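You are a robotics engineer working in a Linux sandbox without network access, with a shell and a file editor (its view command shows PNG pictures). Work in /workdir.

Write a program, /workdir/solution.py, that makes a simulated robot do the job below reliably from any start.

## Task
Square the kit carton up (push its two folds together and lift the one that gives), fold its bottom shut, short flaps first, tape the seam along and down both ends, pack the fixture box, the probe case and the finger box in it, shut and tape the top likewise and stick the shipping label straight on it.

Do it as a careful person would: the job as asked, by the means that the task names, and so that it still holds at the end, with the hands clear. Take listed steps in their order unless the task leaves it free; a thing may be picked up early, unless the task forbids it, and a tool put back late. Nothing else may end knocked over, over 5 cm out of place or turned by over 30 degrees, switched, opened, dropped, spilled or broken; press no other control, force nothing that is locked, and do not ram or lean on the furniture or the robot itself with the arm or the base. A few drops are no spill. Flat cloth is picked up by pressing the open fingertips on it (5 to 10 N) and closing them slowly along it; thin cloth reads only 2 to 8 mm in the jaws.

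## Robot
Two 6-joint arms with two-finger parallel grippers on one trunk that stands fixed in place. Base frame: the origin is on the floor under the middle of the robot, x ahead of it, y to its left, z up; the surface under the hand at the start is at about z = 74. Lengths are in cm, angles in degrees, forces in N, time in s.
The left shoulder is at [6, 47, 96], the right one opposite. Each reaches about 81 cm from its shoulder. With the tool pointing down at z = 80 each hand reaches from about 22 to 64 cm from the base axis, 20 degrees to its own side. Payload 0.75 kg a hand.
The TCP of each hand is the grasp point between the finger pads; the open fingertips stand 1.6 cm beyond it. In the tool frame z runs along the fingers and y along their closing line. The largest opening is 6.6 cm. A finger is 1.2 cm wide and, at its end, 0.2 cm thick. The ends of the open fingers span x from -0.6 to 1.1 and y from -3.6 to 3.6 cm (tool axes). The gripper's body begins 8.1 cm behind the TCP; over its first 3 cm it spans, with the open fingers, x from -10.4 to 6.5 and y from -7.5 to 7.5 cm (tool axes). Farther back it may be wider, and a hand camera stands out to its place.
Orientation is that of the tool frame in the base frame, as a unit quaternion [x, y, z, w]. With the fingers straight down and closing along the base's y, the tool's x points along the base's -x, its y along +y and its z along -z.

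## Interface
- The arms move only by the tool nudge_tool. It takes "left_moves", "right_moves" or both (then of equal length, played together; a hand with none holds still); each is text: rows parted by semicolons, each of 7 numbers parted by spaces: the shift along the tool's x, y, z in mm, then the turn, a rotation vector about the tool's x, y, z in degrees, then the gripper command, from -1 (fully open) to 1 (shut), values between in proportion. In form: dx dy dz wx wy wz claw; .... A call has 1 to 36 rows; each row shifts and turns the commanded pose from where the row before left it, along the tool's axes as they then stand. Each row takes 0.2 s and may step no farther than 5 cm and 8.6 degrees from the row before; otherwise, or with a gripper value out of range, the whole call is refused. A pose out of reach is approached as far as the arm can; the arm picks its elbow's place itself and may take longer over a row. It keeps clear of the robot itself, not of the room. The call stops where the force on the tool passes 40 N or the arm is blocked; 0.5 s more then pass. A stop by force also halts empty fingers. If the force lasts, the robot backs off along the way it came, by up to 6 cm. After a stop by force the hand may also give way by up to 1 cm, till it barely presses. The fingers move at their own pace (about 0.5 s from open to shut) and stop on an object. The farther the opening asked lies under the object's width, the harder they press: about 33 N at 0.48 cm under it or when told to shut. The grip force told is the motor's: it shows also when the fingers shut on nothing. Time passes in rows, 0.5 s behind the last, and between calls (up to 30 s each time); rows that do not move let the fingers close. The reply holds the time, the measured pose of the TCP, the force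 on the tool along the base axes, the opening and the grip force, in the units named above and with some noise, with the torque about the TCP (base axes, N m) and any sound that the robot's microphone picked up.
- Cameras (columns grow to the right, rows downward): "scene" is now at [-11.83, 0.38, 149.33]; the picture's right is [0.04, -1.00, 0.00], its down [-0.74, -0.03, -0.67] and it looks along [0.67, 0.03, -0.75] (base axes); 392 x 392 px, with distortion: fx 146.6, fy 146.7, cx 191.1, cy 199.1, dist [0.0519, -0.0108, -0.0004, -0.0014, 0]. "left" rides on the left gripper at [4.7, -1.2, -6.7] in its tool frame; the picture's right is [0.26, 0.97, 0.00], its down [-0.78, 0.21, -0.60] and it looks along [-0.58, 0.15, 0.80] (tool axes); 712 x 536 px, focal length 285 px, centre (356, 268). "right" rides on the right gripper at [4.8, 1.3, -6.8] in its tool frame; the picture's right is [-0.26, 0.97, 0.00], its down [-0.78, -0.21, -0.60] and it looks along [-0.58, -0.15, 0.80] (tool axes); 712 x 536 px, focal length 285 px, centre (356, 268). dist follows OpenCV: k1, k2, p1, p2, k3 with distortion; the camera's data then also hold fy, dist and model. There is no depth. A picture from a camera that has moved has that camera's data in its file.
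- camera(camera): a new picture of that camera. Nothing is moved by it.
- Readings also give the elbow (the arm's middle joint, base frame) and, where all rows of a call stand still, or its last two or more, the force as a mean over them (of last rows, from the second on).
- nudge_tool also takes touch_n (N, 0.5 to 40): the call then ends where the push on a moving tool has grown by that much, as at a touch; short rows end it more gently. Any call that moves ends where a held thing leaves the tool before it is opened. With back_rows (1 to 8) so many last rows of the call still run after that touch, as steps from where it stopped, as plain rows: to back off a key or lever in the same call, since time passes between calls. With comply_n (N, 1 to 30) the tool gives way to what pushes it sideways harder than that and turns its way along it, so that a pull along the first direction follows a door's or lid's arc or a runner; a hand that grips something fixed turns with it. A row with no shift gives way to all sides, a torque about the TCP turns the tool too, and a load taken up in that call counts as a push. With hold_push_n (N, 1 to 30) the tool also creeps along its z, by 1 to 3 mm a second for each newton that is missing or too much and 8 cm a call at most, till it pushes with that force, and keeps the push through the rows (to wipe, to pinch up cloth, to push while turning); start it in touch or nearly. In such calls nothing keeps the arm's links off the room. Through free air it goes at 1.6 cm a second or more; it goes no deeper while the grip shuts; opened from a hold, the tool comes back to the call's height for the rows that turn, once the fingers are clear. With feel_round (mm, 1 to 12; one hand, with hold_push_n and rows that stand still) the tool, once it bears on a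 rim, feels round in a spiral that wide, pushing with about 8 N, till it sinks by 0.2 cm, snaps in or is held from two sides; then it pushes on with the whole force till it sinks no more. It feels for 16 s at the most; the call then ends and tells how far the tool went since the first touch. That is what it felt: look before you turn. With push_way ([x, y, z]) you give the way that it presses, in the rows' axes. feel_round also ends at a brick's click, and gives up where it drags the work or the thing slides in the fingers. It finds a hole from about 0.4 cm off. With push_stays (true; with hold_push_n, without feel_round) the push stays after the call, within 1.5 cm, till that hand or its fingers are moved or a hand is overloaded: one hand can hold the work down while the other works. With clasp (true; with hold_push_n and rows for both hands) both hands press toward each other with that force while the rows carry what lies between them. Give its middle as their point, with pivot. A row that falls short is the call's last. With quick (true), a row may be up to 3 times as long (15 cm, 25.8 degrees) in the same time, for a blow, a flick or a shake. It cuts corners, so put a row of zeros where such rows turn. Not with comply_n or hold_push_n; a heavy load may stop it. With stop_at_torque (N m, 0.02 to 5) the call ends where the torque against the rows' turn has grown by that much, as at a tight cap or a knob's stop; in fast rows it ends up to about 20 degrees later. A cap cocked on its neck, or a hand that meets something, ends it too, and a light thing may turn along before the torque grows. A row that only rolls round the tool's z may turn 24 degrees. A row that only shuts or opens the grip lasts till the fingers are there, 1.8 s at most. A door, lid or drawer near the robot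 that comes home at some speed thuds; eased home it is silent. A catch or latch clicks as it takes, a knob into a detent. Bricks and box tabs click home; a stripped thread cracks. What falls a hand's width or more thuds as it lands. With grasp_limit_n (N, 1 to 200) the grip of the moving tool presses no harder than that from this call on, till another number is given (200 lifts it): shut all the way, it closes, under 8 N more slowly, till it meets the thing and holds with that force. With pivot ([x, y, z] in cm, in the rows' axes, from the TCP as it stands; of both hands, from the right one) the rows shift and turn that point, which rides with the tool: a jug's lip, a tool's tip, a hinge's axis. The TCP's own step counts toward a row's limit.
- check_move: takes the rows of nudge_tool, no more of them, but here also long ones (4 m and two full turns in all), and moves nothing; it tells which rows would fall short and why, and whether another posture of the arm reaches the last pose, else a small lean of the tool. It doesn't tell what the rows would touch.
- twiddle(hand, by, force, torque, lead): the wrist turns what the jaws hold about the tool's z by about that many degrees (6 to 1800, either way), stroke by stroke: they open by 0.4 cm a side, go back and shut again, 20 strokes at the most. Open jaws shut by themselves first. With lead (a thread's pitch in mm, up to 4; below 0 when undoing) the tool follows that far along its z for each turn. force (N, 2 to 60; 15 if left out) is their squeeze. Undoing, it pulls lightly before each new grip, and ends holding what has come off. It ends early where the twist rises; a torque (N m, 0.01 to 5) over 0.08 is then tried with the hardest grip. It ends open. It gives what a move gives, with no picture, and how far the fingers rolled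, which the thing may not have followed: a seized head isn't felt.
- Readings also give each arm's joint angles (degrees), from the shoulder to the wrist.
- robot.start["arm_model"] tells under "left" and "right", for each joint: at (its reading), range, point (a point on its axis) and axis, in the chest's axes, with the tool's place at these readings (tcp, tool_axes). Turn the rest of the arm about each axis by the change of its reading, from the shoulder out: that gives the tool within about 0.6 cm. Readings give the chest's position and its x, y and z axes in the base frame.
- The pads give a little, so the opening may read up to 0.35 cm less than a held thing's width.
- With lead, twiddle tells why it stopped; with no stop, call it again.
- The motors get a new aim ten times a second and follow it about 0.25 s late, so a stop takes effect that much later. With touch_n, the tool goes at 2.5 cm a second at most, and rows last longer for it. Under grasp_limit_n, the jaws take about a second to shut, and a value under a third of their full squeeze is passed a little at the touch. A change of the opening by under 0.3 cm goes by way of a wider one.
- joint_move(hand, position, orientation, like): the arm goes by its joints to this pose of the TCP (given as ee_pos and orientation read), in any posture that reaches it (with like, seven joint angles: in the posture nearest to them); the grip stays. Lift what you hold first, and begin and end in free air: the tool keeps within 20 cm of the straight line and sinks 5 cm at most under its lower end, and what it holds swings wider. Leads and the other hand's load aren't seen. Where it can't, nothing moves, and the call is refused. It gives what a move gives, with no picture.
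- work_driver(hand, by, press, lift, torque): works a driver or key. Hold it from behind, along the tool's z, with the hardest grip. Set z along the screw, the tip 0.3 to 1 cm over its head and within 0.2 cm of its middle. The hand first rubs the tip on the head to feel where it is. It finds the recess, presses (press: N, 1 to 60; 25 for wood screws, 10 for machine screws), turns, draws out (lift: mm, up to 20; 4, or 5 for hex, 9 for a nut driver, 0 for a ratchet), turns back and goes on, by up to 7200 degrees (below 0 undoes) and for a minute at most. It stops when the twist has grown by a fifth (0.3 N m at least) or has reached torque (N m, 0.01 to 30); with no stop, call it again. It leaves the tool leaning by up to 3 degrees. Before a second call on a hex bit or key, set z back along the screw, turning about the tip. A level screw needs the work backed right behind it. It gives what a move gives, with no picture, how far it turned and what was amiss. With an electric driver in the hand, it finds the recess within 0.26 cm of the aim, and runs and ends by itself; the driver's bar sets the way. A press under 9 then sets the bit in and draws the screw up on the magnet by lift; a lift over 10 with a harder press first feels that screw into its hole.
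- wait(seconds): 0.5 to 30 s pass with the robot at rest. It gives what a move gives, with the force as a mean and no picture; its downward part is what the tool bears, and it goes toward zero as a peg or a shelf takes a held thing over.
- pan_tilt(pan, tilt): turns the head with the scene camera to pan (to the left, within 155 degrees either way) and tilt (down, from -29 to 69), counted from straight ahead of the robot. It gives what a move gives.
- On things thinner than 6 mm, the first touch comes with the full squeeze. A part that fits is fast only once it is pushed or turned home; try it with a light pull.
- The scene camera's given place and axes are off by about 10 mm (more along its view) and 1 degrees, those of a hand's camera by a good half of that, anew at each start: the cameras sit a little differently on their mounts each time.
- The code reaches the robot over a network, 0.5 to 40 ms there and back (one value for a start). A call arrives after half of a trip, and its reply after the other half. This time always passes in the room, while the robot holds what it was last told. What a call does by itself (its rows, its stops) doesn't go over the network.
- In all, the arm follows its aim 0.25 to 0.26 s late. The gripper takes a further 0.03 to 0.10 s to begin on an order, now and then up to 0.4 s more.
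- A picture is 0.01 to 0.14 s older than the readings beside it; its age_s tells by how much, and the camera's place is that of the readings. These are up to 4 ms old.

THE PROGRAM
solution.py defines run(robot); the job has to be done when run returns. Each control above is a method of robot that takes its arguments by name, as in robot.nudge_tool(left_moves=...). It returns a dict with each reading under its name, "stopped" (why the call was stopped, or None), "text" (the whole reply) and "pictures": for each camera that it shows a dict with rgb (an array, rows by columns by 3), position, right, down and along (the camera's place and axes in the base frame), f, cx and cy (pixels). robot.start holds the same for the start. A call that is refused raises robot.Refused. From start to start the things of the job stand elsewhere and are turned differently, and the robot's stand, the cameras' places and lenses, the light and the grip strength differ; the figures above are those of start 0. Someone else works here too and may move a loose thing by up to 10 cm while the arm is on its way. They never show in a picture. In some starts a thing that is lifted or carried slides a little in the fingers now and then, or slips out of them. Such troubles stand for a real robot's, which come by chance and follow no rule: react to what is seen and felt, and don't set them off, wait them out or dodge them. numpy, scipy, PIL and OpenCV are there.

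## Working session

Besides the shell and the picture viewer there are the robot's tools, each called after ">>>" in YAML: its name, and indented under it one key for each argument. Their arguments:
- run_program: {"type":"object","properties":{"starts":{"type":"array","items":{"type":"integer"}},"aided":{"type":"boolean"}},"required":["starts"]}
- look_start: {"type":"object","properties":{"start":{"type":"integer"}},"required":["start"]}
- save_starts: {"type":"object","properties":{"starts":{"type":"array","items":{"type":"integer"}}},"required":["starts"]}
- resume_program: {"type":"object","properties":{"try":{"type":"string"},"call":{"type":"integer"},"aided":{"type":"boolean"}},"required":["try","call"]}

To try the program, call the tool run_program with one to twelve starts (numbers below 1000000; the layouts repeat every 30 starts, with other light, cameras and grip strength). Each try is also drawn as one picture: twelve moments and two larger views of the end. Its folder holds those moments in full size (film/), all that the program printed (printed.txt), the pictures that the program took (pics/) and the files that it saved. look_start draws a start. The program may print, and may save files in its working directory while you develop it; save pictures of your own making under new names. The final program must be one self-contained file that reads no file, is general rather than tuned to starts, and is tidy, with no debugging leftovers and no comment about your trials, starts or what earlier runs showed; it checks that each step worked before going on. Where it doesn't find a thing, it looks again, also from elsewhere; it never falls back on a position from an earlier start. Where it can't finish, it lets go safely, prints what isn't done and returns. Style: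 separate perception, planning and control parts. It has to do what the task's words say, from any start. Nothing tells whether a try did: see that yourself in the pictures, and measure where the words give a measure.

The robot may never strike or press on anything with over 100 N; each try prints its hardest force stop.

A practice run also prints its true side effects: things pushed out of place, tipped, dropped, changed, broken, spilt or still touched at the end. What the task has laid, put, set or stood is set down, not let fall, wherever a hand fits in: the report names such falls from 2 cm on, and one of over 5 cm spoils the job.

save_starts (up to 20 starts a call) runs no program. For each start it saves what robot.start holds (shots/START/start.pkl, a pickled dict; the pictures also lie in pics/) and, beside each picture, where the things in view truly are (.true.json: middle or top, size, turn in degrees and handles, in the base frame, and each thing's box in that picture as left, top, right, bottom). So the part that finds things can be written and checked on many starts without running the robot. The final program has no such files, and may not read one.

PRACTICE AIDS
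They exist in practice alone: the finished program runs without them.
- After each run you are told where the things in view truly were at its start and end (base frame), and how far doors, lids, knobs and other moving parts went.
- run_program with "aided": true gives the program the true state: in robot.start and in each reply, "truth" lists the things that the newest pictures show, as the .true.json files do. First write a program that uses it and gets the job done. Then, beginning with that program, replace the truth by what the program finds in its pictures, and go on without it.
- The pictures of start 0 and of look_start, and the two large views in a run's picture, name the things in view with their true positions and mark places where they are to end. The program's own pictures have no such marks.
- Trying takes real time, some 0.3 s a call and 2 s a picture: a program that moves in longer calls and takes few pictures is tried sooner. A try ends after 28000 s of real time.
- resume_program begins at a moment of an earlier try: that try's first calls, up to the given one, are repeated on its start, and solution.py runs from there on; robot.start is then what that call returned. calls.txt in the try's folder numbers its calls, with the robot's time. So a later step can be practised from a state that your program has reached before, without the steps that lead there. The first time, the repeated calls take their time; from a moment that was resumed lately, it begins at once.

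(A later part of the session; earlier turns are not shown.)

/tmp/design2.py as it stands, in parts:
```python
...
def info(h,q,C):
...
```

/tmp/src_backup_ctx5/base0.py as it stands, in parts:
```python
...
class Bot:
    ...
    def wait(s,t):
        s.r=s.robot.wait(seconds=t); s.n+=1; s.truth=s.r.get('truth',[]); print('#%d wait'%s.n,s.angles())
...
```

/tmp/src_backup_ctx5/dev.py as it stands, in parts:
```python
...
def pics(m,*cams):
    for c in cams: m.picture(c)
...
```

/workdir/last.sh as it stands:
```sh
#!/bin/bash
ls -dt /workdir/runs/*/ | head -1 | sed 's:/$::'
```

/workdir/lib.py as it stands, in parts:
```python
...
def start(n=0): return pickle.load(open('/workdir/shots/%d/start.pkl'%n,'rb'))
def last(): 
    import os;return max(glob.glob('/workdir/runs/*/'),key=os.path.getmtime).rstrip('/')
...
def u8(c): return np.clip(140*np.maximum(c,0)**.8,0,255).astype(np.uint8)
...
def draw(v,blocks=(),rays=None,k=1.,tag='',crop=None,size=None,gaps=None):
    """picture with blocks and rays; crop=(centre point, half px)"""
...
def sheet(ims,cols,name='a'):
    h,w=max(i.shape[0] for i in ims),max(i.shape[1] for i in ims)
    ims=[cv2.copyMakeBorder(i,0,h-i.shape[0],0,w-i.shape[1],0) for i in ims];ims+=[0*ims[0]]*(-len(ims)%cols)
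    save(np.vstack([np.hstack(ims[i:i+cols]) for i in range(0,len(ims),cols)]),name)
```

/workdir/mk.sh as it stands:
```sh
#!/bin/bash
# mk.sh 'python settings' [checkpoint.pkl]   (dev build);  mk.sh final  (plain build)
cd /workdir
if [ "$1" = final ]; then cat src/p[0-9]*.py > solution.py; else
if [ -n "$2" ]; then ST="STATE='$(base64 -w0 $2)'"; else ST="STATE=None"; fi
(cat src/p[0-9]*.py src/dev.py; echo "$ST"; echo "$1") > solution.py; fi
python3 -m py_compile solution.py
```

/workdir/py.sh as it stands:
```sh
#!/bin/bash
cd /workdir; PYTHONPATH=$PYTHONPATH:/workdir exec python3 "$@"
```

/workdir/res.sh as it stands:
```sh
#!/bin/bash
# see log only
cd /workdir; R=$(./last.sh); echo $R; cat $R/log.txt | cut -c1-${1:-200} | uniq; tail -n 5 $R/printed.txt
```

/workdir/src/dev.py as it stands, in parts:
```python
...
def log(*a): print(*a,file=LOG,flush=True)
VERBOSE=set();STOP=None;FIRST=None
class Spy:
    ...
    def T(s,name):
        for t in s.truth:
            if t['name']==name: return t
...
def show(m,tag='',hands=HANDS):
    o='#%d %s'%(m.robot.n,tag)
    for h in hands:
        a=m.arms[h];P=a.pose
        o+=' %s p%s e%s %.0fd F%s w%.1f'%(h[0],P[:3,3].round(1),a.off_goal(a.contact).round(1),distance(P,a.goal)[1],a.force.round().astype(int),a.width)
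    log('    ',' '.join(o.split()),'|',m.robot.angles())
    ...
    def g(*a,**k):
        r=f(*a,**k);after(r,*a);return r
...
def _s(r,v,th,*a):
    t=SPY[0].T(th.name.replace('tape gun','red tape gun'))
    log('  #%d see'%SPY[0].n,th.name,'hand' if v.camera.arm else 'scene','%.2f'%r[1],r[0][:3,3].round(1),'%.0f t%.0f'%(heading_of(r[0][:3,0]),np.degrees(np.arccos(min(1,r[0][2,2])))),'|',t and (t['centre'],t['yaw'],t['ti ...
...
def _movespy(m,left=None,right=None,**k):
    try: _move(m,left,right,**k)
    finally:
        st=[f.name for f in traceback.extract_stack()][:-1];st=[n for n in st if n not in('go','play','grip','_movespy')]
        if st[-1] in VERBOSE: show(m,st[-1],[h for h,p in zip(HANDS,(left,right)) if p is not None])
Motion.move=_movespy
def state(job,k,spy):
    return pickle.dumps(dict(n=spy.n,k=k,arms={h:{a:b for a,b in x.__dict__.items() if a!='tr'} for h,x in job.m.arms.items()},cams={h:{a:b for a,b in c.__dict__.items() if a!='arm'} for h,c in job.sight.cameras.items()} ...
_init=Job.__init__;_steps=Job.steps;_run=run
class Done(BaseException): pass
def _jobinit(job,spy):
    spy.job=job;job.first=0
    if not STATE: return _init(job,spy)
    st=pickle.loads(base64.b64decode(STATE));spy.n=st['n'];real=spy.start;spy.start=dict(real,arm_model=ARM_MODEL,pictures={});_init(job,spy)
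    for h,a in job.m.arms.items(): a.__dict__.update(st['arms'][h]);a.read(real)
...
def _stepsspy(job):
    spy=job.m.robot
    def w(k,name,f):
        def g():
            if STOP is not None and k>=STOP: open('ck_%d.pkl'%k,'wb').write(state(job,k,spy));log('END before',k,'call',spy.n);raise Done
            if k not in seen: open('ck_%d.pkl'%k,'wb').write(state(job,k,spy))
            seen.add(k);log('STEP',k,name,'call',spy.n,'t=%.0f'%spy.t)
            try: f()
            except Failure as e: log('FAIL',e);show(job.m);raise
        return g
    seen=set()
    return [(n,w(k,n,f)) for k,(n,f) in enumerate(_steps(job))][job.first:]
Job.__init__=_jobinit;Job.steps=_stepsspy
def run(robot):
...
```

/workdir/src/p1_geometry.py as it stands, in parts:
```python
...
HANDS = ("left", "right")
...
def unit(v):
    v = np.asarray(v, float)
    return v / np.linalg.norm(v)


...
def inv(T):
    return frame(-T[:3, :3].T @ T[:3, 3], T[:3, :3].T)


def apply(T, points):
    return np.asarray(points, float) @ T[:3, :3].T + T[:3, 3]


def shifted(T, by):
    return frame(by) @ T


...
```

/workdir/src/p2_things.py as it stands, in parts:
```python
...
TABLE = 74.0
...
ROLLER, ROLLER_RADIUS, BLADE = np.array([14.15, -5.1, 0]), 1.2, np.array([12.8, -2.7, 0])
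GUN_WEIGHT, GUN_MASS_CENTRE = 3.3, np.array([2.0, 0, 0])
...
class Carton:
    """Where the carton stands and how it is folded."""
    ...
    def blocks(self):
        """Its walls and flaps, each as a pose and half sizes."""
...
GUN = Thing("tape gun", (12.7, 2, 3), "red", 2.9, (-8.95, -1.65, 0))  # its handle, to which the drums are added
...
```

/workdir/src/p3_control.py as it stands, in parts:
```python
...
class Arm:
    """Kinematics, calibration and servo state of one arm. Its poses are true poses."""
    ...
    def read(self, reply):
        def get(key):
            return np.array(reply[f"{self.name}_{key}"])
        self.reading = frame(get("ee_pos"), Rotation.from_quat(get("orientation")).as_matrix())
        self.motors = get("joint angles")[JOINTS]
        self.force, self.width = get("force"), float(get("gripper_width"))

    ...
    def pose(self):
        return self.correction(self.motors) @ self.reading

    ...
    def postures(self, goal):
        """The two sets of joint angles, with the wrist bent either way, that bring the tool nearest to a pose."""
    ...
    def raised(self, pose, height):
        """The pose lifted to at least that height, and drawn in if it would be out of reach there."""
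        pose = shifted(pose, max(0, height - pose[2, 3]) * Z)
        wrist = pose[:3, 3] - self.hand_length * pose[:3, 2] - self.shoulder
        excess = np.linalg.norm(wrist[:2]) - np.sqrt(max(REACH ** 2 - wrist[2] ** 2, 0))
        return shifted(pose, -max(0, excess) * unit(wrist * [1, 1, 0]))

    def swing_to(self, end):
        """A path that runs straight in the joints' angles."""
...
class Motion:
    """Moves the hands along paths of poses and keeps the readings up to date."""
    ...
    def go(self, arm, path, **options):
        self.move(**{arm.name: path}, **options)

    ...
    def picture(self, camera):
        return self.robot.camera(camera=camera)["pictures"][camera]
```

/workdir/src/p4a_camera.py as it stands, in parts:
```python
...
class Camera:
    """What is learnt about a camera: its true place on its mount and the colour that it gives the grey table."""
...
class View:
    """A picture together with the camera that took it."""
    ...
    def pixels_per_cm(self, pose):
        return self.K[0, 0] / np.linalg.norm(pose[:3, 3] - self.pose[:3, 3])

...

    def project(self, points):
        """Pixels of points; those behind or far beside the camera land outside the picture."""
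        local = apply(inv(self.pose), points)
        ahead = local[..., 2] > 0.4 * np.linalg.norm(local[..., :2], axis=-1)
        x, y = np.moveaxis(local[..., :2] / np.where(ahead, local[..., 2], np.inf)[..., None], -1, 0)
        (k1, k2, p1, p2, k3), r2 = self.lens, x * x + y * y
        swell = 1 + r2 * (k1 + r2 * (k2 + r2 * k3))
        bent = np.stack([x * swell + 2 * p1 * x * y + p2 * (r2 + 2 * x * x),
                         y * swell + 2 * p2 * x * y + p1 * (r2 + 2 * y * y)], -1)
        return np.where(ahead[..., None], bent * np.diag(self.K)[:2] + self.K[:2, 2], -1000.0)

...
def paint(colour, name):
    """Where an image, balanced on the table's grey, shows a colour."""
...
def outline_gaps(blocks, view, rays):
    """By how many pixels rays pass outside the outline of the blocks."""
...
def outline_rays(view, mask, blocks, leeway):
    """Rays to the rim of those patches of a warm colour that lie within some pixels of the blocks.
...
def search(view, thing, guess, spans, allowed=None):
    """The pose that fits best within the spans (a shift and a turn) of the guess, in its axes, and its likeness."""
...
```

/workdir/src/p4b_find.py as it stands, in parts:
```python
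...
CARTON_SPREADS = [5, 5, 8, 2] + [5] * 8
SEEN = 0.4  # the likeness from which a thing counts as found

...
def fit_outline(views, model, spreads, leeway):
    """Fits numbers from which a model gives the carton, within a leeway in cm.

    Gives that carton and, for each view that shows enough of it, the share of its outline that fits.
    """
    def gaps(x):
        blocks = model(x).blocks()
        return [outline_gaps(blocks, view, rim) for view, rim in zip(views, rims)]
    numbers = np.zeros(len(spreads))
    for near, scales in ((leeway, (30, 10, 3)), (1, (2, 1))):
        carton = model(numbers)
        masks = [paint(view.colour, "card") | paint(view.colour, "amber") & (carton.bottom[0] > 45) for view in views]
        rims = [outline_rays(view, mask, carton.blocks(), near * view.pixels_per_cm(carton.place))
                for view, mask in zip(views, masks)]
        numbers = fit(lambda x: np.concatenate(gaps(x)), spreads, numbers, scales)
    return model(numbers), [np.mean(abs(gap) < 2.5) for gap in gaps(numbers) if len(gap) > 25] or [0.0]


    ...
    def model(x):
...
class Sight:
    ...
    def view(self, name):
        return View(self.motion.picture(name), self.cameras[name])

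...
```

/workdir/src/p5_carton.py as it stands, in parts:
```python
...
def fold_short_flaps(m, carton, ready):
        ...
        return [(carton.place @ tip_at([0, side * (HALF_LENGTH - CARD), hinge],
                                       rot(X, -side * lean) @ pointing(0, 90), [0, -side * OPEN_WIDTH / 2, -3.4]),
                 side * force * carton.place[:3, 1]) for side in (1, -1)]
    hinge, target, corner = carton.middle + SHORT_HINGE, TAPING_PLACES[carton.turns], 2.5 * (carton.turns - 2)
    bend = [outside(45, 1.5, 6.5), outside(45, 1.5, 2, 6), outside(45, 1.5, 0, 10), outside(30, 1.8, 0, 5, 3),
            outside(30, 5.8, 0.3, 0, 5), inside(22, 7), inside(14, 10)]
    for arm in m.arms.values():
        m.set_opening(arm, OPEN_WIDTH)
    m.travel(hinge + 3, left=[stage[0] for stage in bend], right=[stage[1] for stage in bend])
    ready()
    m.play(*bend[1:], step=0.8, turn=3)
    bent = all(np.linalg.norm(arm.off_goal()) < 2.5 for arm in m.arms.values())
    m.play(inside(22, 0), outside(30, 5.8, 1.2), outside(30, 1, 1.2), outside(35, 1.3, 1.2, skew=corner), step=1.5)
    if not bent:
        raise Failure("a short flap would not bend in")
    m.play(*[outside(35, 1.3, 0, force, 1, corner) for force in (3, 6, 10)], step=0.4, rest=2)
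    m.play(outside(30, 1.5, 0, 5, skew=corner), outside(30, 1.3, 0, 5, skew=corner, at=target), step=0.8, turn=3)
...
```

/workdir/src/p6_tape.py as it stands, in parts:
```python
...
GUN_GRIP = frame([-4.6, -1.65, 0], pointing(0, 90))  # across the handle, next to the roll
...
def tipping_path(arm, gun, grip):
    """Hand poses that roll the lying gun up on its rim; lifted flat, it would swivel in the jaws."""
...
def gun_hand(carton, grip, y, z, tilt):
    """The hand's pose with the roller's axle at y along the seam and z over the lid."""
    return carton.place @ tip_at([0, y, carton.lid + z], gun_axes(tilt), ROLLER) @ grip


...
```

```bash
cd /workdir; python3 - <<'E'
s=open('src/dev.py').read()
s=s.replace("VERBOSE=set();STOP=None;FIRST=None","VERBOSE=set();SPLIT=set();SHOOT=();STOP=None;TRIES=9")
s=s.replace("""Motion.move=_movespy
""","""Motion.move=_movespy
_play=Motion.play
def _playspy(m,*stages,**k):
    if traceback.extract_stack()[-2].name not in SPLIT: return _play(m,*stages,**k)
    for s in stages:
        _play(m,s,**k)
        for c in SHOOT: m.picture(c)
Motion.play=_playspy
""")
s=s.replace("n not in('go','play','grip','_movespy')","n not in('go','play','grip','_movespy','_playspy')")
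s=s.replace("""            except Failure as e: log('FAIL',e);show(job.m);raise
""","""            except Failure as e:
                log('FAIL',e);show(job.m);fails.append(1)
                if len(fails)>=TRIES: raise Done
                raise
""").replace("    seen=set()\n","    seen=set();fails=[]\n")
open('src/dev.py','w').write(s)
s=open('lib.py').read()
s+='''
def shots(run=None,st=None):
    """views of a run with the calibration as it stood"""
    run=run or last();st=st or start(int(run.split('start')[-1])%30);o=[]
    for p in pickle.load(open(run+'/pics.pkl','rb')):
        c=Camera.__new__(Camera);c.arm=Arm(p['cam'],st) if p['cam'] in HANDS else None
        c.grey,c.mount=p['cal'][:2]
        if c.arm: c.arm.offset,c.arm.lean=p['cal'][2:];c.arm.motors=p['motors'][p['cam']]
        pic=dict(p['pic']);pic['rgb']=cv2.imdecode(pic['rgb'],1)
        v=View(pic,c);v.info=p;v.n=p['n'];v.rgb=pic['rgb'];v.T={t['name']:t for t in p['truth']};v.carton=p['carton'] and Carton(**p['carton']);o.append(v)
    return o
'''
open('lib.py','w').write(s)
E
./mk.sh 'VERBOSE={"fold_short_flaps"};SPLIT=VERBOSE;SHOOT=("left",);STOP=4;TRIES=1' runs/058_start1/ck_3.pkl
```

```text
(no output)
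```

>>> resume_program:
  try: "058_start1"
  call: 111
  aided: true

```text
start 1: the program ran to its end; ended at 217 s after 25 calls; force stops 0; side effects: pk carton left bottom is still touched; picture: runs/059_start1/film.png
truly, at the start (base frame, cm): kit carton middle [43.0, 3.5, 74.2], turned -90.0 degrees; fixture box middle [30.1, 26.3, 76.2], turned 98.0 degrees; kit carton inside top [38.5, 3.5, 82.8], turned -90.0 degrees; probe case middle [63.9, 19.1, 75.4], turned -93.0 degrees; finger box middle [35.7, -32.4, 75.7], turned -115.0 degrees; shipping label middle [50.7, 30.0, 81.5], turned -88.0 degrees; kit carton back bottom flap middle [33.6, -13.5, 75.2], turned to 0.0 degrees (shut 90.0, open 0.0); kit carton back wall middle [43.0, -13.5, 75.2], turned to 178.0 degrees (shut 90.0, open 0.0); label feeder middle [53.3, 30.1, 77.7], turned -88.0 degrees; kit carton left wall middle [43.0, 7.0, 74.9], turned to 2.0 degrees (shut 90.0, open 0.0); kit carton left bottom flap middle [34.0, 7.0, 74.9], turned to 0.0 degrees (shut 90.0, open 0.0); kit carton front bottom flap middle [33.6, 3.5, 74.2], turned to 0.0 degrees (shut 90.0, open 0.0); kit carton left top flap middle [52.0, 7.0, 74.9], turned to 0.0 degrees (shut 90.0, open 0.0); kit carton back top flap middle [52.4, -13.5, 75.2], turned to 0.0 degrees (shut 90.0, open 0.0); kit carton front top flap middle [52.4, 3.5, 74.2], turned to 0.0 degrees (shut 90.0, open 0.0)
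truly, at the end (base frame, cm): kit carton middle [38.5, -6.5, 87.6], turned -83.0 degrees; fixture box middle [30.1, 26.3, 76.2], turned 98.0 degrees; kit carton inside top [47.2, -5.5, 92.1], turned -83.0 degrees; probe case middle [63.9, 19.1, 75.4], turned -93.0 degrees; finger box middle [35.7, -32.4, 75.7], turned -115.0 degrees; shipping label middle [50.7, 30.0, 81.5], turned -88.0 degrees; kit carton right bottom flap middle [48.3, -13.9, 90.9], turned to 109.8 degrees (shut 90.0, open 0.0); kit carton left bottom flap middle [45.8, 6.3, 96.6], turned to -0.9 degrees (shut 90.0, open 0.0); kit carton right wall middle [48.6, -17.9, 87.6], turned to 87.6 degrees (shut 90.0, open 0.0); kit carton left wall middle [45.8, 6.3, 87.6], turned to 87.6 degrees (shut 90.0, open 0.0); kit carton front bottom flap middle [38.6, -6.5, 97.0], turned to 0.8 degrees (shut 90.0, open 0.0); kit carton back bottom flap middle [55.9, -5.2, 97.0], turned to -1.1 degrees (shut 90.0, open 0.0); kit carton left top flap middle [45.8, 6.3, 78.7], turned to 0.0 degrees (shut 90.0, open 0.0); kit carton back wall middle [55.9, -5.2, 87.6], turned to 92.4 degrees (shut 90.0, open 0.0); kit carton right top flap middle [48.6, -17.9, 78.7], turned to -0.0 degrees (shut 90.0, open 0.0); kit carton front top flap middle [38.5, -6.5, 78.3], turned to -0.0 degrees (shut 90.0, open 0.0)
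truly, parts that move: kit carton back bottom flap turns from 90 (shut) to 0 (open) degrees: 0 at the start, -4.8 to 0 on the way, -1.1 at the end; kit carton back wall turns from 90 (shut) to 0 (open) degrees: 178 at the start, 88.8 to 178 on the way, 92.4 at the end; kit carton left wall turns from 90 (shut) to 0 (open) degrees: 2 at the start, 2 to 91.2 on the way, 87.6 at the end; kit carton left bottom flap turns from 90 (shut) to 0 (open) degrees: 0 at the start, -10.6 to 8.2 on the way, -0.9 at the end; kit carton front bottom flap turns from 90 (shut) to 0 (open) degrees: 0 at the start, 0 to 0.8 on the way, 0.8 at the end; kit carton left top flap turns from 90 (shut) to 0 (open) degrees: 0 at the start, 0 to 0 on the way, 0 at the end; kit carton back top flap turns from 90 (shut) to 0 (open) degrees: 0 at the start, 0 to 0.1 on the way, 0.1 at the end; kit carton front top flap turns from 90 (shut) to 0 (open) degrees: 0 at the start, -6.7 to 1.6 on the way, -0 at the end
```

```bash
cd /workdir; ./res.sh 230; ./py.sh - <<'E'
from lib import *
V=[v for v in shots() if v.info['cam']=='left'][:6]
sheet([draw(v,k=.55,tag=v.n) for v in V],3)
E
```

```text
/workdir/runs/059_start1
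STEP 3 fold the bottom's short flaps call 111 t=0
  #116 fit 1 0.70 scene [0.92 3.36]
     #117 fold_short_flaps l p[43.9 6.5 94.5] e[-0.6 -0.8 0.3] 1d F[-6 7 1] w6.6 r p[ 45.2 -17.8 94.7] e[-0.5 1.1 0.5] 1d F[-5 -5 0] w6.5 | bb=-4 fb=1 lb=-2 lw=81 rb=39 [45.2 -4.9 87.6]
     #119 fold_short_flaps l p[44.6 5.3 94.4] e[-0. -0. 0.2] 0d F[-10 19 2] w6.6 r p[ 45.9 -17.1 94.8] e[ 0.4 -0.2 0.6] 1d F[ -5 -16 1] w6.6 | bb=-2 fb=1 lb=-1 lw=85 rb=51 [46.2 -5.7 87.6]
     #121 fold_short_flaps l p[44.8 4.6 93.5] e[ 0.2 0.1 -0. ] 0d F[-7 11 2] w6.6 r p[ 46. -16.2 94.2] e[ 0.5 -0.2 0.7] 1d F[-5 -8 6] w6.6 | bb=-4 fb=1 lb=2 lw=86 rb=68 [46.3 -5.6 87.6]
     #123 fold_short_flaps l p[45.5 4.7 92.4] e[ 0.9 -0.2 3. ] 3d F[ 4 2 32] w6.6 r p[ 45.6 -16.7 89.2] e[-0. -0.3 -0.3] 0d F[2 1 5] w6.6 | bb=-1 fb=1 ft=-4 lb=8 lw=88 rb=120 [46.9 -5.6 87.6]
     #125 fold_short_flaps l p[46. 7.3 92.5] e[ 1.5 -0.5 4.6] 6d F[ 4 -5 33] w6.6 r p[ 45.7 -20.1 87.4] e[ 0. -0.9 -0.5] 1d F[2 6 1] w6.6 | bb=-1 fb=1 ft=-5 lb=-3 lw=88 rb=165 [47.  -5.6 87.6]
     #127 fold_short_flaps l p[46.3 9.3 92.4] e[1.9 1. 4.3] 4d F[-11 8 26] w6.6 r p[ 46.3 -21.2 88. ] e[ 0.5 -1.4 -0.1] 1d F[-5 2 -2] w6.6 | bb=-1 fb=1 ft=-7 lb=-11 lw=91 rb=172 [47.6 -5.9 87.6]
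     #129 fold_short_flaps l p[46.2 7.1 92.4] e[ 1.8 -0.6 4.6] 6d F[ 4 -2 25] w6.6 r p[ 45.7 -19.1 88.1] e[-0. 0.1 0.2] 0d F[5 4 0] w6.6 | bb=-1 fb=1 ft=-4 lb=-6 lw=91 rb=146 [47.2 -5.9 87.6]
     #131 fold_short_flaps l p[45.4 5.3 92.5] e[ 0.8 -0.5 3. ] 4d F[ 2 0 16] w6.6 r p[ 45.6 -17.2 89.5] e[-0. 0.1 0. ] 0d F[6 2 0] w6.5 | bb=-1 fb=1 lw=89 rb=118 [47.  -5.9 87.6]
     #133 fold_short_flaps l p[44.9 6. 93.8] e[ 0.3 0.3 -0.5] 1d F[ 1 0 -3] w6.6 r p[ 45.6 -17.2 94.5] e[0. 0.1 0.2] 0d F[ 1 1 -3] w6.5 | bb=-1 fb=1 lb=-1 lw=88 rb=110 [47.2 -5.8 87.6]
     #135 fold_short_flaps l p[42.1 5.8 93.7] e[-0. -0. -0.5] 1d F[ 7 -5 -1] w6.6 r p[ 48.2 -17.4 94.6] e[ 0.1 -0. 0.4] 1d F[-5 -1 0] w6.5 | bb=-1 fb=1 lb=-1 lw=88 rb=110 [47.2 -5.8 87.6]
FAIL a short flap would not bend in
     #136 l p[42.1 5.8 93.7] e[-0. -0. -0.5] 1d F[ 7 -5 -1] w6.6 r p[ 48.2 -17.4 94.6] e[ 0.1 -0. 0.4] 1d F[-5 -1 0] w6.5 | bb=-1 fb=1 lb=-1 lw=88 rb=110 [47.2 -5.8 87.6]
calls 136 t 217.2 cpu 1
```

View /workdir/v/a.png

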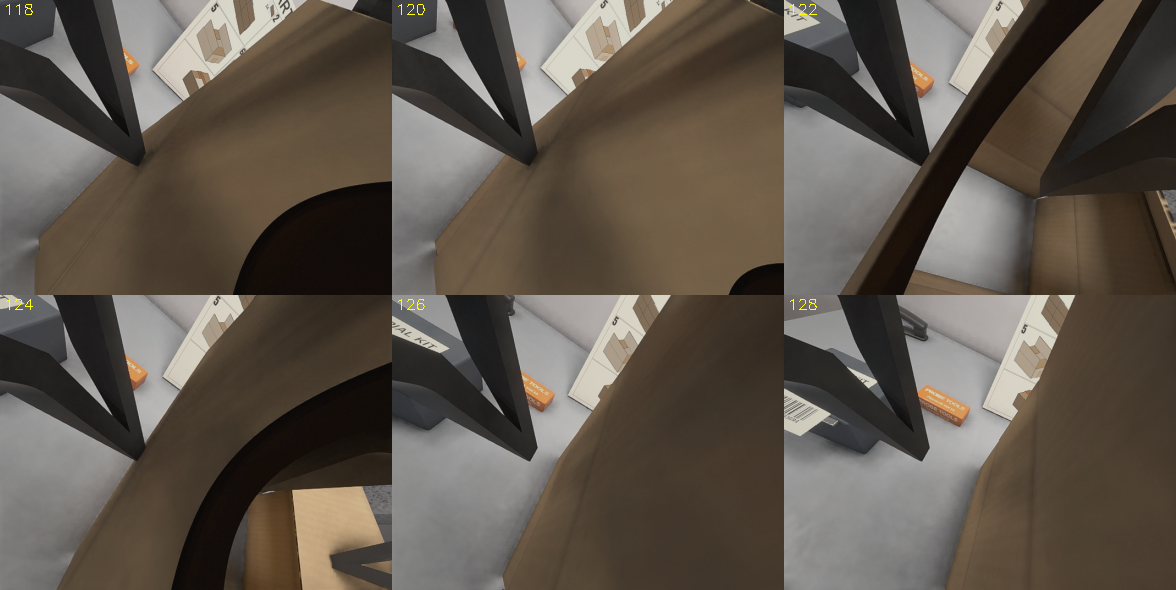

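```bash
cd /workdir; sed -i 's/m.travel(hinge + 3, left/m.travel(hinge + FLAP + 5, left/' src/p5_carton.py; cat > v/f1.py <<'E'
from lib import *
V={v.n:v for v in shots('runs/058_start1')};print([(n,v.info['cam']) for n,v in V.items()])
def showfit(vs,g,lee):
    c,sh=fit_outline(vs,g.changed,CARTON_SPREADS,lee);o=[]
    for v in vs:
        r=outline_rays(v,paint(v.colour,'card')|paint(v.colour,'amber')&(c.bottom[0]>45),c.blocks(),v.pixels_per_cm(c.place))
        o.append(draw(v,c.blocks(),r,tag=str(v.n)+str(np.round(sh,2)),crop=(shifted(c.place,c.middle*Z)[:3,3],26*v.pixels_per_cm(shifted(c.place,c.middle*Z))),size=420,gaps=outline_gaps(c.blocks(),v,r)/2.5*1.5))
    return o
ims=showfit([V[74],V[75]],V[74].carton,6)+showfit([V[110],V[111]],V[110].carton,6)+showfit([V[117]],V[117].carton,14)+showfit([V[98]],V[98].carton,14)
sheet(ims,3)
E
./py.sh v/f1.py
```

```text
[(4, 'scene'), (6, 'left'), (9, 'left'), (11, 'left'), (13, 'left'), (15, 'left'), (17, 'left'), (19, 'left'), (22, 'right'), (24, 'right'), (26, 'right'), (28, 'right'), (30, 'right'), (32, 'right'), (34, 'right'), (36, 'scene'), (46, 'scene'), (74, 'left'), (75, 'right'), (82, 'scene'), (87, 'left'), (88, 'right'), (98, 'scene'), (110, 'left'), (111, 'right'), (117, 'scene'), (129, 'scene'), (143, 'scene')]
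```

View /workdir/v/a.png

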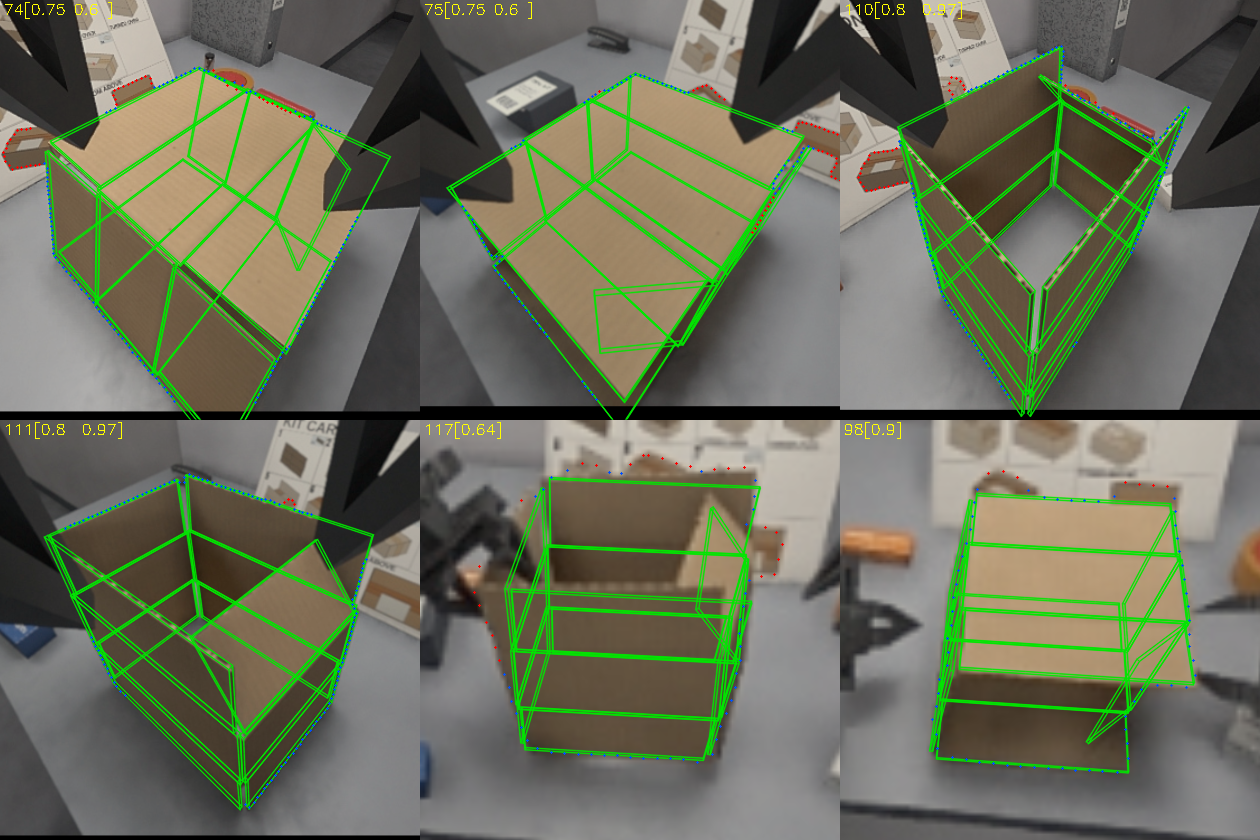

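```bash
cd /workdir; python3 - <<'E'
s=open('src/p4b_find.py').read()
s=s.replace("""    return model(numbers), [np.mean(abs(gap) < 2.5) for gap in gaps(numbers) if len(gap) > 25] or [0.0]
""","""    counted = [gap[(gap < 2.5) | ~view.looks_past(BACKDROP, rim)] for view, rim, gap in zip(views, rims, gaps(numbers))]
    return model(numbers), [np.mean(abs(gap) < 2.5) for gap in counted if len(gap) > 25] or [0.0]
""")
s=s.replace("""SEEN = 0.4 ""","""BACKDROP = 63.0  # behind this x stands the leaflet, whose pictures have the colour of card
SEEN = 0.4 """)
open('src/p4b_find.py','w').write(s)
s=open('src/p4a_camera.py').read()
s=s.replace('''    def project(self, points):
''','''    def looks_past(self, x, rays):
        """Whether rays pass that x before they meet the table."""
        eye, rays = self.pose[:3, 3], rays @ self.pose[:3, :3].T
        return rays[:, 0] * (eye[2] - TABLE) > -rays[:, 2] * (x - eye[0])

    def project(self, points):
''')
open('src/p4a_camera.py','w').write(s)
E
./mk.sh 'VERBOSE={"fold_short_flaps","fold_long_flaps","lay_tape","grasp_gun"};STOP=7;TRIES=1' runs/058_start1/ck_3.pkl
```

```text
(no output)
```

>>> resume_program:
  try: "058_start1"
  call: 111
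  aided: true

```text
start 1: the program ran to its end; ended at 380 s after 89 calls; force stops 0; side effects: none; picture: runs/060_start1/film.png
truly, at the start (base frame, cm): kit carton middle [43.0, 3.5, 74.2], turned -90.0 degrees; fixture box middle [30.1, 26.3, 76.2], turned 98.0 degrees; kit carton inside top [38.5, 3.5, 82.8], turned -90.0 degrees; probe case middle [63.9, 19.1, 75.4], turned -93.0 degrees; finger box middle [35.7, -32.4, 75.7], turned -115.0 degrees; shipping label middle [50.7, 30.0, 81.5], turned -88.0 degrees; kit carton back bottom flap middle [33.6, -13.5, 75.2], turned to 0.0 degrees (shut 90.0, open 0.0); kit carton back wall middle [43.0, -13.5, 75.2], turned to 178.0 degrees (shut 90.0, open 0.0); label feeder middle [53.3, 30.1, 77.7], turned -88.0 degrees; kit carton left wall middle [43.0, 7.0, 74.9], turned to 2.0 degrees (shut 90.0, open 0.0); kit carton left bottom flap middle [34.0, 7.0, 74.9], turned to 0.0 degrees (shut 90.0, open 0.0); kit carton front bottom flap middle [33.6, 3.5, 74.2], turned to 0.0 degrees (shut 90.0, open 0.0); kit carton left top flap middle [52.0, 7.0, 74.9], turned to 0.0 degrees (shut 90.0, open 0.0); kit carton back top flap middle [52.4, -13.5, 75.2], turned to 0.0 degrees (shut 90.0, open 0.0); kit carton front top flap middle [52.4, 3.5, 74.2], turned to 0.0 degrees (shut 90.0, open 0.0)
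truly, at the end (base frame, cm): kit carton middle [34.1, -3.0, 87.6], turned -96.0 degrees; fixture box middle [30.1, 26.3, 76.2], turned 98.0 degrees; probe case middle [63.9, 19.1, 75.4], turned -93.0 degrees; finger box middle [35.7, -32.4, 75.7], turned -115.0 degrees; shipping label middle [50.7, 30.0, 81.5], turned -88.0 degrees; kit carton front bottom flap middle [37.0, -3.3, 95.9], turned to 42.5 degrees (shut 90.0, open 0.0); kit carton left bottom flap middle [43.4, 3.6, 92.1], turned to 93.5 degrees (shut 90.0, open 0.0); kit carton right bottom flap middle [42.1, -12.1, 91.8], turned to 97.0 degrees (shut 90.0, open 0.0); kit carton back bottom flap middle [48.4, -5.2, 95.9], turned to 42.9 degrees (shut 90.0, open 0.0); kit carton left wall middle [44.0, 7.9, 87.6], turned to 87.7 degrees (shut 90.0, open 0.0); kit carton right wall middle [41.5, -16.4, 87.6], turned to 87.7 degrees (shut 90.0, open 0.0); kit carton back wall middle [51.3, -5.5, 87.6], turned to 92.3 degrees (shut 90.0, open 0.0); kit carton front top flap middle [34.2, -3.0, 78.3], turned to 0.9 degrees (shut 90.0, open 0.0); kit carton left top flap middle [44.0, 7.9, 78.7], turned to 0.0 degrees (shut 90.0, open 0.0); kit carton right top flap middle [41.4, -16.4, 78.7], turned to -0.0 degrees (shut 90.0, open 0.0); kit carton back top flap middle [51.2, -5.5, 78.3], turned to 1.1 degrees (shut 90.0, open 0.0)
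truly, parts that move: kit carton back bottom flap turns from 90 (shut) to 0 (open) degrees: 0 at the start, -3.5 to 90.8 on the way, 42.9 at the end; kit carton back wall turns from 90 (shut) to 0 (open) degrees: 178 at the start, 87.9 to 178 on the way, 92.3 at the end; kit carton left wall turns from 90 (shut) to 0 (open) degrees: 2 at the start, 2 to 92.1 on the way, 87.7 at the end; kit carton left bottom flap turns from 90 (shut) to 0 (open) degrees: 0 at the start, 0 to 172 on the way, 93.5 at the end; kit carton front bottom flap turns from 90 (shut) to 0 (open) degrees: 0 at the start, -1.4 to 90.4 on the way, 42.5 at the end; kit carton left top flap turns from 90 (shut) to 0 (open) degrees: 0 at the start, 0 to 0 on the way, 0 at the end; kit carton back top flap turns from 90 (shut) to 0 (open) degrees: 0 at the start, -0.9 to 3.2 on the way, 1.1 at the end; kit carton front top flap turns from 90 (shut) to 0 (open) degrees: 0 at the start, -2.2 to 2.9 on the way, 0.9 at the end
```

```bash
cd /workdir; ./res.sh 220
```

```text
/workdir/runs/060_start1
STEP 3 fold the bottom's short flaps call 111 t=0
  #115 fit 1 1.00 scene [ 0.24 -0.39]
     #116 fold_short_flaps l p[44.6 9. 88. ] e[ 0.1 0.8 -0.2] 1d F[-6 -3 -1] w6.6 r p[ 45.9 -20.5 88.2] e[ 0.1 -0.7 -0. ] 1d F[-6 3 0] w6.6 | bb=-1 fb=-1 lb=172 lw=86 rb=172 [45.2 -5.6 88. ]
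     #117 fold_short_flaps l p[42. 5.7 93.9] e[-0.1 -0.1 -0.2] 0d F[ 6 -5 0] w6.6 r p[ 48.2 -17.5 94.6] e[ 0.1 -0.1 0.4] 1d F[-6 -2 0] w6.5 | bb=-1 fb=-1 lb=167 lw=80 rb=167 [45.2 -5.6 87.6]
     #118 fold_short_flaps l p[42.3 4.5 94.3] e[ 0.2 -0.2 0.2] 1d F[-7 15 0] w6.6 r p[ 48.1 -16.2 94.3] e[-0. -0. 0.2] 0d F[ -5 -14 -2] w6.6 | bb=-1 fb=-1 lb=93 lw=92 rb=92 [45.3 -5.6 87.7]
     #119 fold_short_flaps l p[34.6 -0. 94.2] e[ 0.5 -0.2 0.2] 1d F[ 2 -1 1] w6.6 r p[ 44.9 -18.2 94.2] e[ 0. -0.1 0.2] 1d F[10 -1 1] w6.6 | bb=-1 fb=-1 ft=1 lb=92 lw=91 rb=92 [39.8 -8.7 87.6]
     #120 fold_short_flaps l p[34.7 6.9 98.4] e[ 0. 0.1 -0.1] 0d F[ 5 -5 0] w6.6 r p[ 44.3 -25. 98.4] e[-0.1 -0.1 -0.1] 0d F[7 3 0] w6.5 | bb=-1 fb=-1 ft=1 lb=92 lw=88 rb=92 [39.7 -8.7 87.6]
  #125 fit 2 0.98 (40.5 -8.7) 19.1 t1 sh87 [-3 -2 92 92] [2 0 0 0] | bb=-1 fb=-1 ft=1 lb=92 lw=88 rb=92 [39.7 -8.7 87.6]
STEP 4 shut and tape the bottom call 125 t=227
  #133 fit 1 0.97 scene [-0.52 -0.26]
     #134 fold_long_flaps l p[ 47.2 -4. 100.7] e[0.2 0.2 0.2] 0d F[-8 7 -2] w6.6 r p[37.6 -9.9 94.6] e[-0.5 0.2 -0. ] 1d F[-1 2 13] w6.6 | bb=1 bt=1 fb=90 ft=-2 lb=92 lw=88 rb=92 [40.6 -8.  87.6]
     #135 fold_long_flaps l p[43.7 2.5 99.3] e[ 0.1 0. -0.3] 0d F[ 7 -7 0] w6.6 r p[37.6 -9.9 94.6] e[-0.4 0.2 -0. ] 1d F[-2 0 18] w6.6 | bb=1 bt=1 fb=90 ft=-2 lb=92 lw=88 rb=92 [40.6 -8.  87.6]
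     #136 fold_long_flaps l p[37. 0.6 94.5] e[-0.2 0.4 -0.1] 1d F[ 1 2 26] w6.6 | bb=90 fb=90 lb=92 lw=88 rb=92 [40.5 -8.  87.6]
     #137 fold_long_flaps r p[ 38.1 -16.4 102.6] e[0. 0. 0.] 0d F[3 6 1] w6.6 | bb=90 bt=-1 fb=90 lb=92 lw=88 rb=92 [40.4 -8.  87.6]
  #143 fit 1 0.96 (41.1 -8.4) 19.5 t1 sh88 [91 90 92 92] [0 0 0 1] | bb=90 bt=-1 fb=90 lb=92 lw=88 rb=92 [40.4 -8.  87.6]
  #147 see tape gun scene 0.61 [ 60.1 -38.9  76.9] 2 t0 | None
  #152 see tape gun hand 0.68 [ 60.9 -39.   76.9] 1 t0 | None
     #153 grasp_gun r p[ 56.2 -40.7 80.7] e[-0.2 -0. -0.2] 1d F[0 1 1] w4.5 | bb=90 bt=-1 fb=90 lb=92 lw=88 rb=92 [40.4 -8.  87.6]
     #156 grasp_gun r p[ 56.4 -41. 76.8] e[ 0. -0.3 -0.1] 1d F[1 0 2] w4.5 | bb=90 bt=-1 fb=90 lb=92 lw=88 rb=92 [40.4 -8.  87.6]
     #160 grasp_gun r p[ 56.3 -40.7 76.8] e[-0. -0. -0.1] 0d F[3 0 1] w2.2 | bb=90 bt=-1 fb=90 lb=92 lw=88 rb=92 [40.4 -8.  87.6]
  #165 see tape gun hand 0.28 [ 50.7 -27.  109.9] -5 t101 | ([49.5, -27.1, 109.6], 4.0, 110)
     #166 lay_tape r p[ 46.7 -24.7 105.7] e[-0.2 -0.1 0.1] 0d F[0 1 0] w2.2 | bb=90 bt=-1 fb=90 lb=92 lw=88 [40.4 -8.  87.6]
     #168 lay_tape r p[ 45.9 -21.8 105.6] e[-0.6 1.5 0.1] 2d F[-2 -7 -3] w2.2 | bb=90 bt=-1 fb=90 lb=92 lw=88 [40.4 -8.  87.6]
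     #169 lay_tape r p[ 47.3 -25. 113.6] e[0.3 0.3 0.3] 0d F[ 0 2 -9] w2.2 | bb=90 bt=-1 fb=90 lb=92 lw=88 [40.4 -8.  87.6]
     #170 lay_tape r p[ 46.9 -23.7 113. ] e[0.1 0.5 0.1] 1d F[-4 -3 -4] w2.2 | bb=90 bt=-1 fb=90 lb=92 lw=88 [40.4 -8.  87.6]
     #171 lay_tape r p[ 42.6 -12.4 110.9] e[-0.6 0.1 -1.4] 2d F[-2 -6 -1] w2.2 | bb=90 bt=-1 fb=90 lb=92 lw=88 [40.4 -8.  87.6]
     #172 lay_tape l p[37.2 0.1 97.2] e[ 0. -0.2 0.1] 0d F[ 1 0 -2] w6.6 | bb=67 bt=-1 fb=60 lb=92 lw=88 [40.5 -8.  87.6]
     #173 lay_tape l p[44.3 4.6 97.2] e[-0.2 -0.2 0.5] 1d F[-9 4 1] w0.0 | bb=61 fb=53 ft=1 lb=92 lw=88 [43.8 -5.2 87.6]
     #174 lay_tape l p[44.9 4.6 96.5] e[ 0.4 -0.1 2.3] 2d F[ 1 0 33] w0.0 | bb=70 bt=2 fb=58 lb=92 lw=88 [44.  -5.2 87.6]
     #176 lay_tape r p[ 37.4 7. 112.5] e[ 1.9 -1.5 -0.3] 3d F[ 0 -16 -7] w2.3 | bb=90 fb=53 ft=3 lb=92 lw=88 [43.4 -4.8 87.6]
   AUDIT #177 arms 2.1 apart
     #177 lay_tape r p[ 35.1 15.1 106.5] e[ 2.5 -2.7 2.2] 6d F[ -3 -15 2] w2.4 | bb=90 bt=3 fb=53 lb=93 lw=88 [43.8 -4.4 87.9]
   AUDIT #178 arms 2.1 apart
     #178 lay_tape r p[ 34.8 15.1 105.4] e[ 2.8 -2.3 3.7] 7d F[-1 8 8] w2.5 | bb=91 bt=2 fb=53 ft=2 lb=96 lw=88 [43.5 -4.8 87.6]
     #179 lay_tape r p[ 35.1 13.8 106.1] e[ 2.8 -2.2 2.8] 6d F[-1 8 3] w2.5 | bb=91 bt=2 fb=53 ft=2 lb=96 lw=88 [43.5 -4.8 87.6]
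     #180 lay_tape r p[ 35.8 12.6 106.5] e[ 3.1 -2.5 2.4] 6d F[0 8 3] w2.5 | bb=91 bt=2 fb=53 ft=2 lb=96 lw=88 [43.5 -4.8 87.6]
     #181 lay_tape r p[ 36.3 11.3 106.9] e[ 3.2 -2.7 2. ] 6d F[0 9 1] w2.4 | bb=91 bt=2 fb=53 ft=2 lb=96 lw=88 [43.5 -4.8 87.6]
     #182 lay_tape r p[ 36.9 10.2 107. ] e[ 3.4 -2.8 1.5] 6d F[1 8 0] w2.4 | bb=91 bt=2 fb=53 ft=2 lb=96 lw=88 [43.5 -4.8 87.6]
     #183 lay_tape r p[ 37. 9.3 107.4] e[ 3.3 -2.7 1.3] 6d F[1 9 0] w2.3 | bb=91 bt=2 fb=53 ft=2 lb=96 lw=88 [43.5 -4.8 87.6]
     #184 lay_tape r p[ 37.2 8.3 107.9] e[ 3.3 -2.6 1.2] 6d F[1 8 0] w2.3 | bb=91 bt=2 fb=53 ft=2 lb=96 lw=88 [43.5 -4.8 87.6]
     #185 lay_tape r p[ 37.5 7.2 108.2] e[ 3.3 -2.7 1.2] 5d F[0 7 1] w2.3 | bb=91 bt=2 fb=53 ft=2 lb=96 lw=88 [43.5 -4.8 87.6]
     #186 lay_tape r p[ 37.3 8.2 112.8] e[ 1.9 -1.7 -2.7] 4d F[ 2 1 -14] w2.4 | bb=91 bt=1 fb=53 ft=2 lb=97 lw=88 [43.4 -4.8 87.6]
     #187 lay_tape r p[ 46.1 -21.6 115.6] e[ 0.2 -0.2 -0.2] 0d F[ 5 6 -4] w2.2 | bb=91 bt=1 fb=45 ft=2 lb=97 lw=88 [43.4 -4.8 87.6]
     #188 lay_tape l p[44.9 5. 97.8] e[ 0.4 0.3 -0.4] 1d F[ 2 0 -3] w0.0 | bb=60 bt=1 fb=45 ft=2 lb=94 lw=88 [43.6 -4.5 87.6]
  #200 fit 2 0.99 (43.5 -4.4) -6.6 t1 sh88 [43 43 92 92] [ 0 0 -1 0] | bb=43 fb=42 ft=1 lb=94 lw=88 rb=97 [42.7 -4.2 87.6]
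  tape [0. 0. 0.]
FAIL the tape doesn't cover the seam and both ends
     #200 l p[ 32.4 7. 114.1] e[ 0. -0.1 -0.1] 0d F[ 4 -5 3] w6.5 r p[ 29.8 -22.1 114.3] e[0. 0. 0.] 0d F[4 4 4] w6.6 | bb=43 fb=42 ft=1 lb=94 lw=88 rb=97 [42.7 -4.2 87.6]
calls 200 t 380.0 cpu 9
```

```bash
cd /workdir; cat > v/f2.py <<'E'
from lib import *
V={v.n:v for v in shots()}
v=V[165];t=v.T['red tape gun'];print(t)
G=v.info['pose']['right']@inv(GUN_GRIP);print(G)
def edges(v,th,P,im,col):
    for e in th.edges:
        a,b=v.project(apply(P,e[:2]));cv2.line(im,tuple((a*16).astype(int)),tuple((b*16).astype(int)),col,1,cv2.LINE_AA,4)
im=u8(v.colour);edges(v,GUN,G,im,(0,255,0))
P,s=search(v,GUN,G,[1.5,0,2,0,30,0]);print(P,s);edges(v,GUN,P,im,(0,255,255))
w=V[152];im2=u8(w.colour)
sheet([im[::-1,::-1],im2[::-1,::-1]],2)
for n in (147,152): print([ (k,t['centre'],t['yaw']) for k,t in V[n].T.items() if 'gun' in k])
E
./py.sh v/f2.py; grep -h "grasp_force" -r runs/060_start1/calls.txt | head -3; cat src/e18.py; grep -n "gun\|tilt" runs/042_start0/log.txt | head
```

```text
{'name': 'red tape gun', 'centre': [49.5, -27.1, 109.6], 'size': [30.7, 12.5, 5.8], 'yaw': 4.0, 'tilt': 110, 'foot_top_z': [93.7, 125.6], 'handles': [[45.6, -25.8, 118.2]]}
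[[  0.03   0.33  -0.94  48.05]
 [ -0.09  -0.94  -0.34 -27.95]
 [ -1.     0.09   0.01 109.27]
 [  0.     0.     0.     1.  ]]
[[  0.27   0.33  -0.9   50.54]
 [  0.    -0.94  -0.35 -27.  ]
 [ -0.96   0.09  -0.26 109.84]
 [  0.     0.     0.     1.  ]] 0.2614575955908909
[]
[]
def run(robot):
    m=begin(robot);L,R=m.left,m.right
    m.move(shifted(L.goal,[0,5,0]),shifted(R.goal,[0,-5,0]))
    fold_short_flaps(m,true_place(m,MIDDLE),FLAP+LONG_HINGE+SHORT_HINGE,-2.5);show(m,'short')
    fold_long_flaps(m,true_place(m),FLAP+2*LONG_HINGE);show(m,'long');checkpoint(m,'o')
    m.robot.verbose='gun'
    P=true_place(m,frame([42,-8,74],rot(Z,20)));H=FLAP+2*LONG_HINGE+CARD;log(P[:2,3],heading_of(P[:3,0]))
    G=true_gun(m);tip=tipping_path(R,G);m.set_opening(R,4)
    m.travel(102,right=[shifted(tip[0],6*Z),tip[0]])
    m.go(R,tip[0],step=1);m.settle(R);m.grip(R,0)
    R.load=np.r_[GUN_WEIGHT,apply(inv(GUN_GRIP),GUN_MASS_CENTRE)];R.contact=apply(inv(GUN_GRIP),ROLLER)
    m.go(R,tip[1:],step=1.5,turn=4);show(m,'tipped',['right'])
    m.go(R,R.raised(R.goal,100),step=2,turn=3);show(m,'raised',['right'])
    q=min(R.postures(gun_hand(P,GUN_GRIP,-19,H+2,85)),key=lambda q:q[3])
    path=R.swing_to(q)
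    for p in path[::4]:
        g=p@inv(GUN_GRIP);log('   ',apply(g,[[15,-5,0],[-15,-2,0],[3,6,0]]).round().tolist(),g[2,2].round(2))
    m.go(R,path,step=2,turn=5);m.settle(R);show(m,'up',['right']);qs(m)
    grip=true_grip(m);pics(m,'left')
    checkpoint(m,'t',grip=grip,P=P,G=G)
    first,rest=tape_path(P,grip,H)
    m.go(R,first[0],step=1.5);m.settle(R);show(m,'ready',['right'])
    for i,w in enumerate(first[1:]): m.go(R,w,step=.5,turn=3);show(m,'f%d'%i,['right'])
    pics(m,'left','scene')
    checkpoint(m,'u',grip=grip,P=P,G=G)
    finish(m)
```

View /workdir/v/a.png

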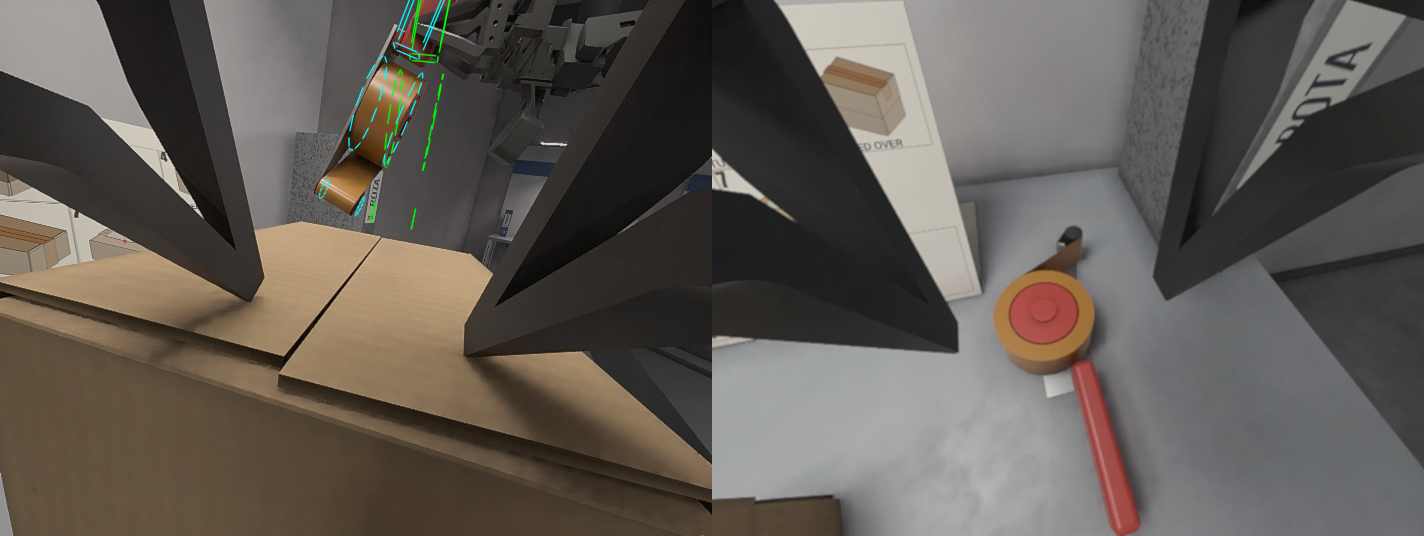

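```bash
cd /workdir; cat >> src/dev.py <<'E'
def gunstate(m,tag):
    m.picture('scene');m.picture('right');t=m.robot.T('red tape gun');G=m.right.pose@inv(GUN_GRIP)
    if t:
        x=unit(np.array(t['centre'])-t['handles'][0]);x=G[:3,:3].T@x
        log('   gun',tag,'pivot %.1f'%np.degrees(np.arctan2(-x[2],x[0])),t['centre'],t['yaw'],t['tilt'],'nose',apply(G,ROLLER).round(),'zz %.2f'%G[2,2],'F',m.right.force,'w',m.right.width)
E
cat > v/x.py <<'E'
def raise_gun(m, gun, carton):
    arm = m.right
    arm.load, arm.contact = np.r_[GUN_WEIGHT, apply(inv(GUN_GRIP), GUN_MASS_CENTRE)], apply(inv(GUN_GRIP), ROLLER)
    log(m.robot.wait(seconds=.5)['right_grasp_force']);gunstate(m,'0')
    P=tipping_path(arm, gun, GUN_GRIP)[1:]
    for i in range(0,8,2): m.go(arm, P[i:i+2], step=1.5, turn=4);gunstate(m,'tip%d'%i)
    m.go(arm, arm.raised(arm.goal, TABLE + 26), step=2, turn=3);gunstate(m,'up')
    upright = min(arm.postures(gun_hand(carton, GUN_GRIP, -17, 2, 85)), key=lambda q: q[3])
    P=arm.swing_to(upright)
    for i in range(0,len(P),5): m.go(arm, P[i:i+5], step=2, turn=5);gunstate(m,'sw%d'%i)
    raise Done
E
./mk.sh "$(cat v/x.py)" runs/060_start1/ck_4.pkl; ls shots/1/pics; python3 -c "
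import json;print([t['name'] for t in (lambda d:d if isinstance(d,list) else d['things'])(json.load(open('/workdir/shots/1/pics/000_scene.true.json')))])"
```

```text
000_left.json
000_left.png
000_left.true.json
000_right.json
000_right.png
000_right.true.json
000_scene.json
000_scene.png
000_scene.true.json
['kit carton', 'fixture box', 'kit carton inside', 'probe case', 'finger box', 'shipping label', 'kit carton back bottom flap', 'kit carton back wall', 'label feeder', 'kit carton left wall', 'kit carton left bottom flap', 'kit carton front bottom flap', 'kit carton left top flap', 'kit carton back top flap', 'kit carton front top flap']
```

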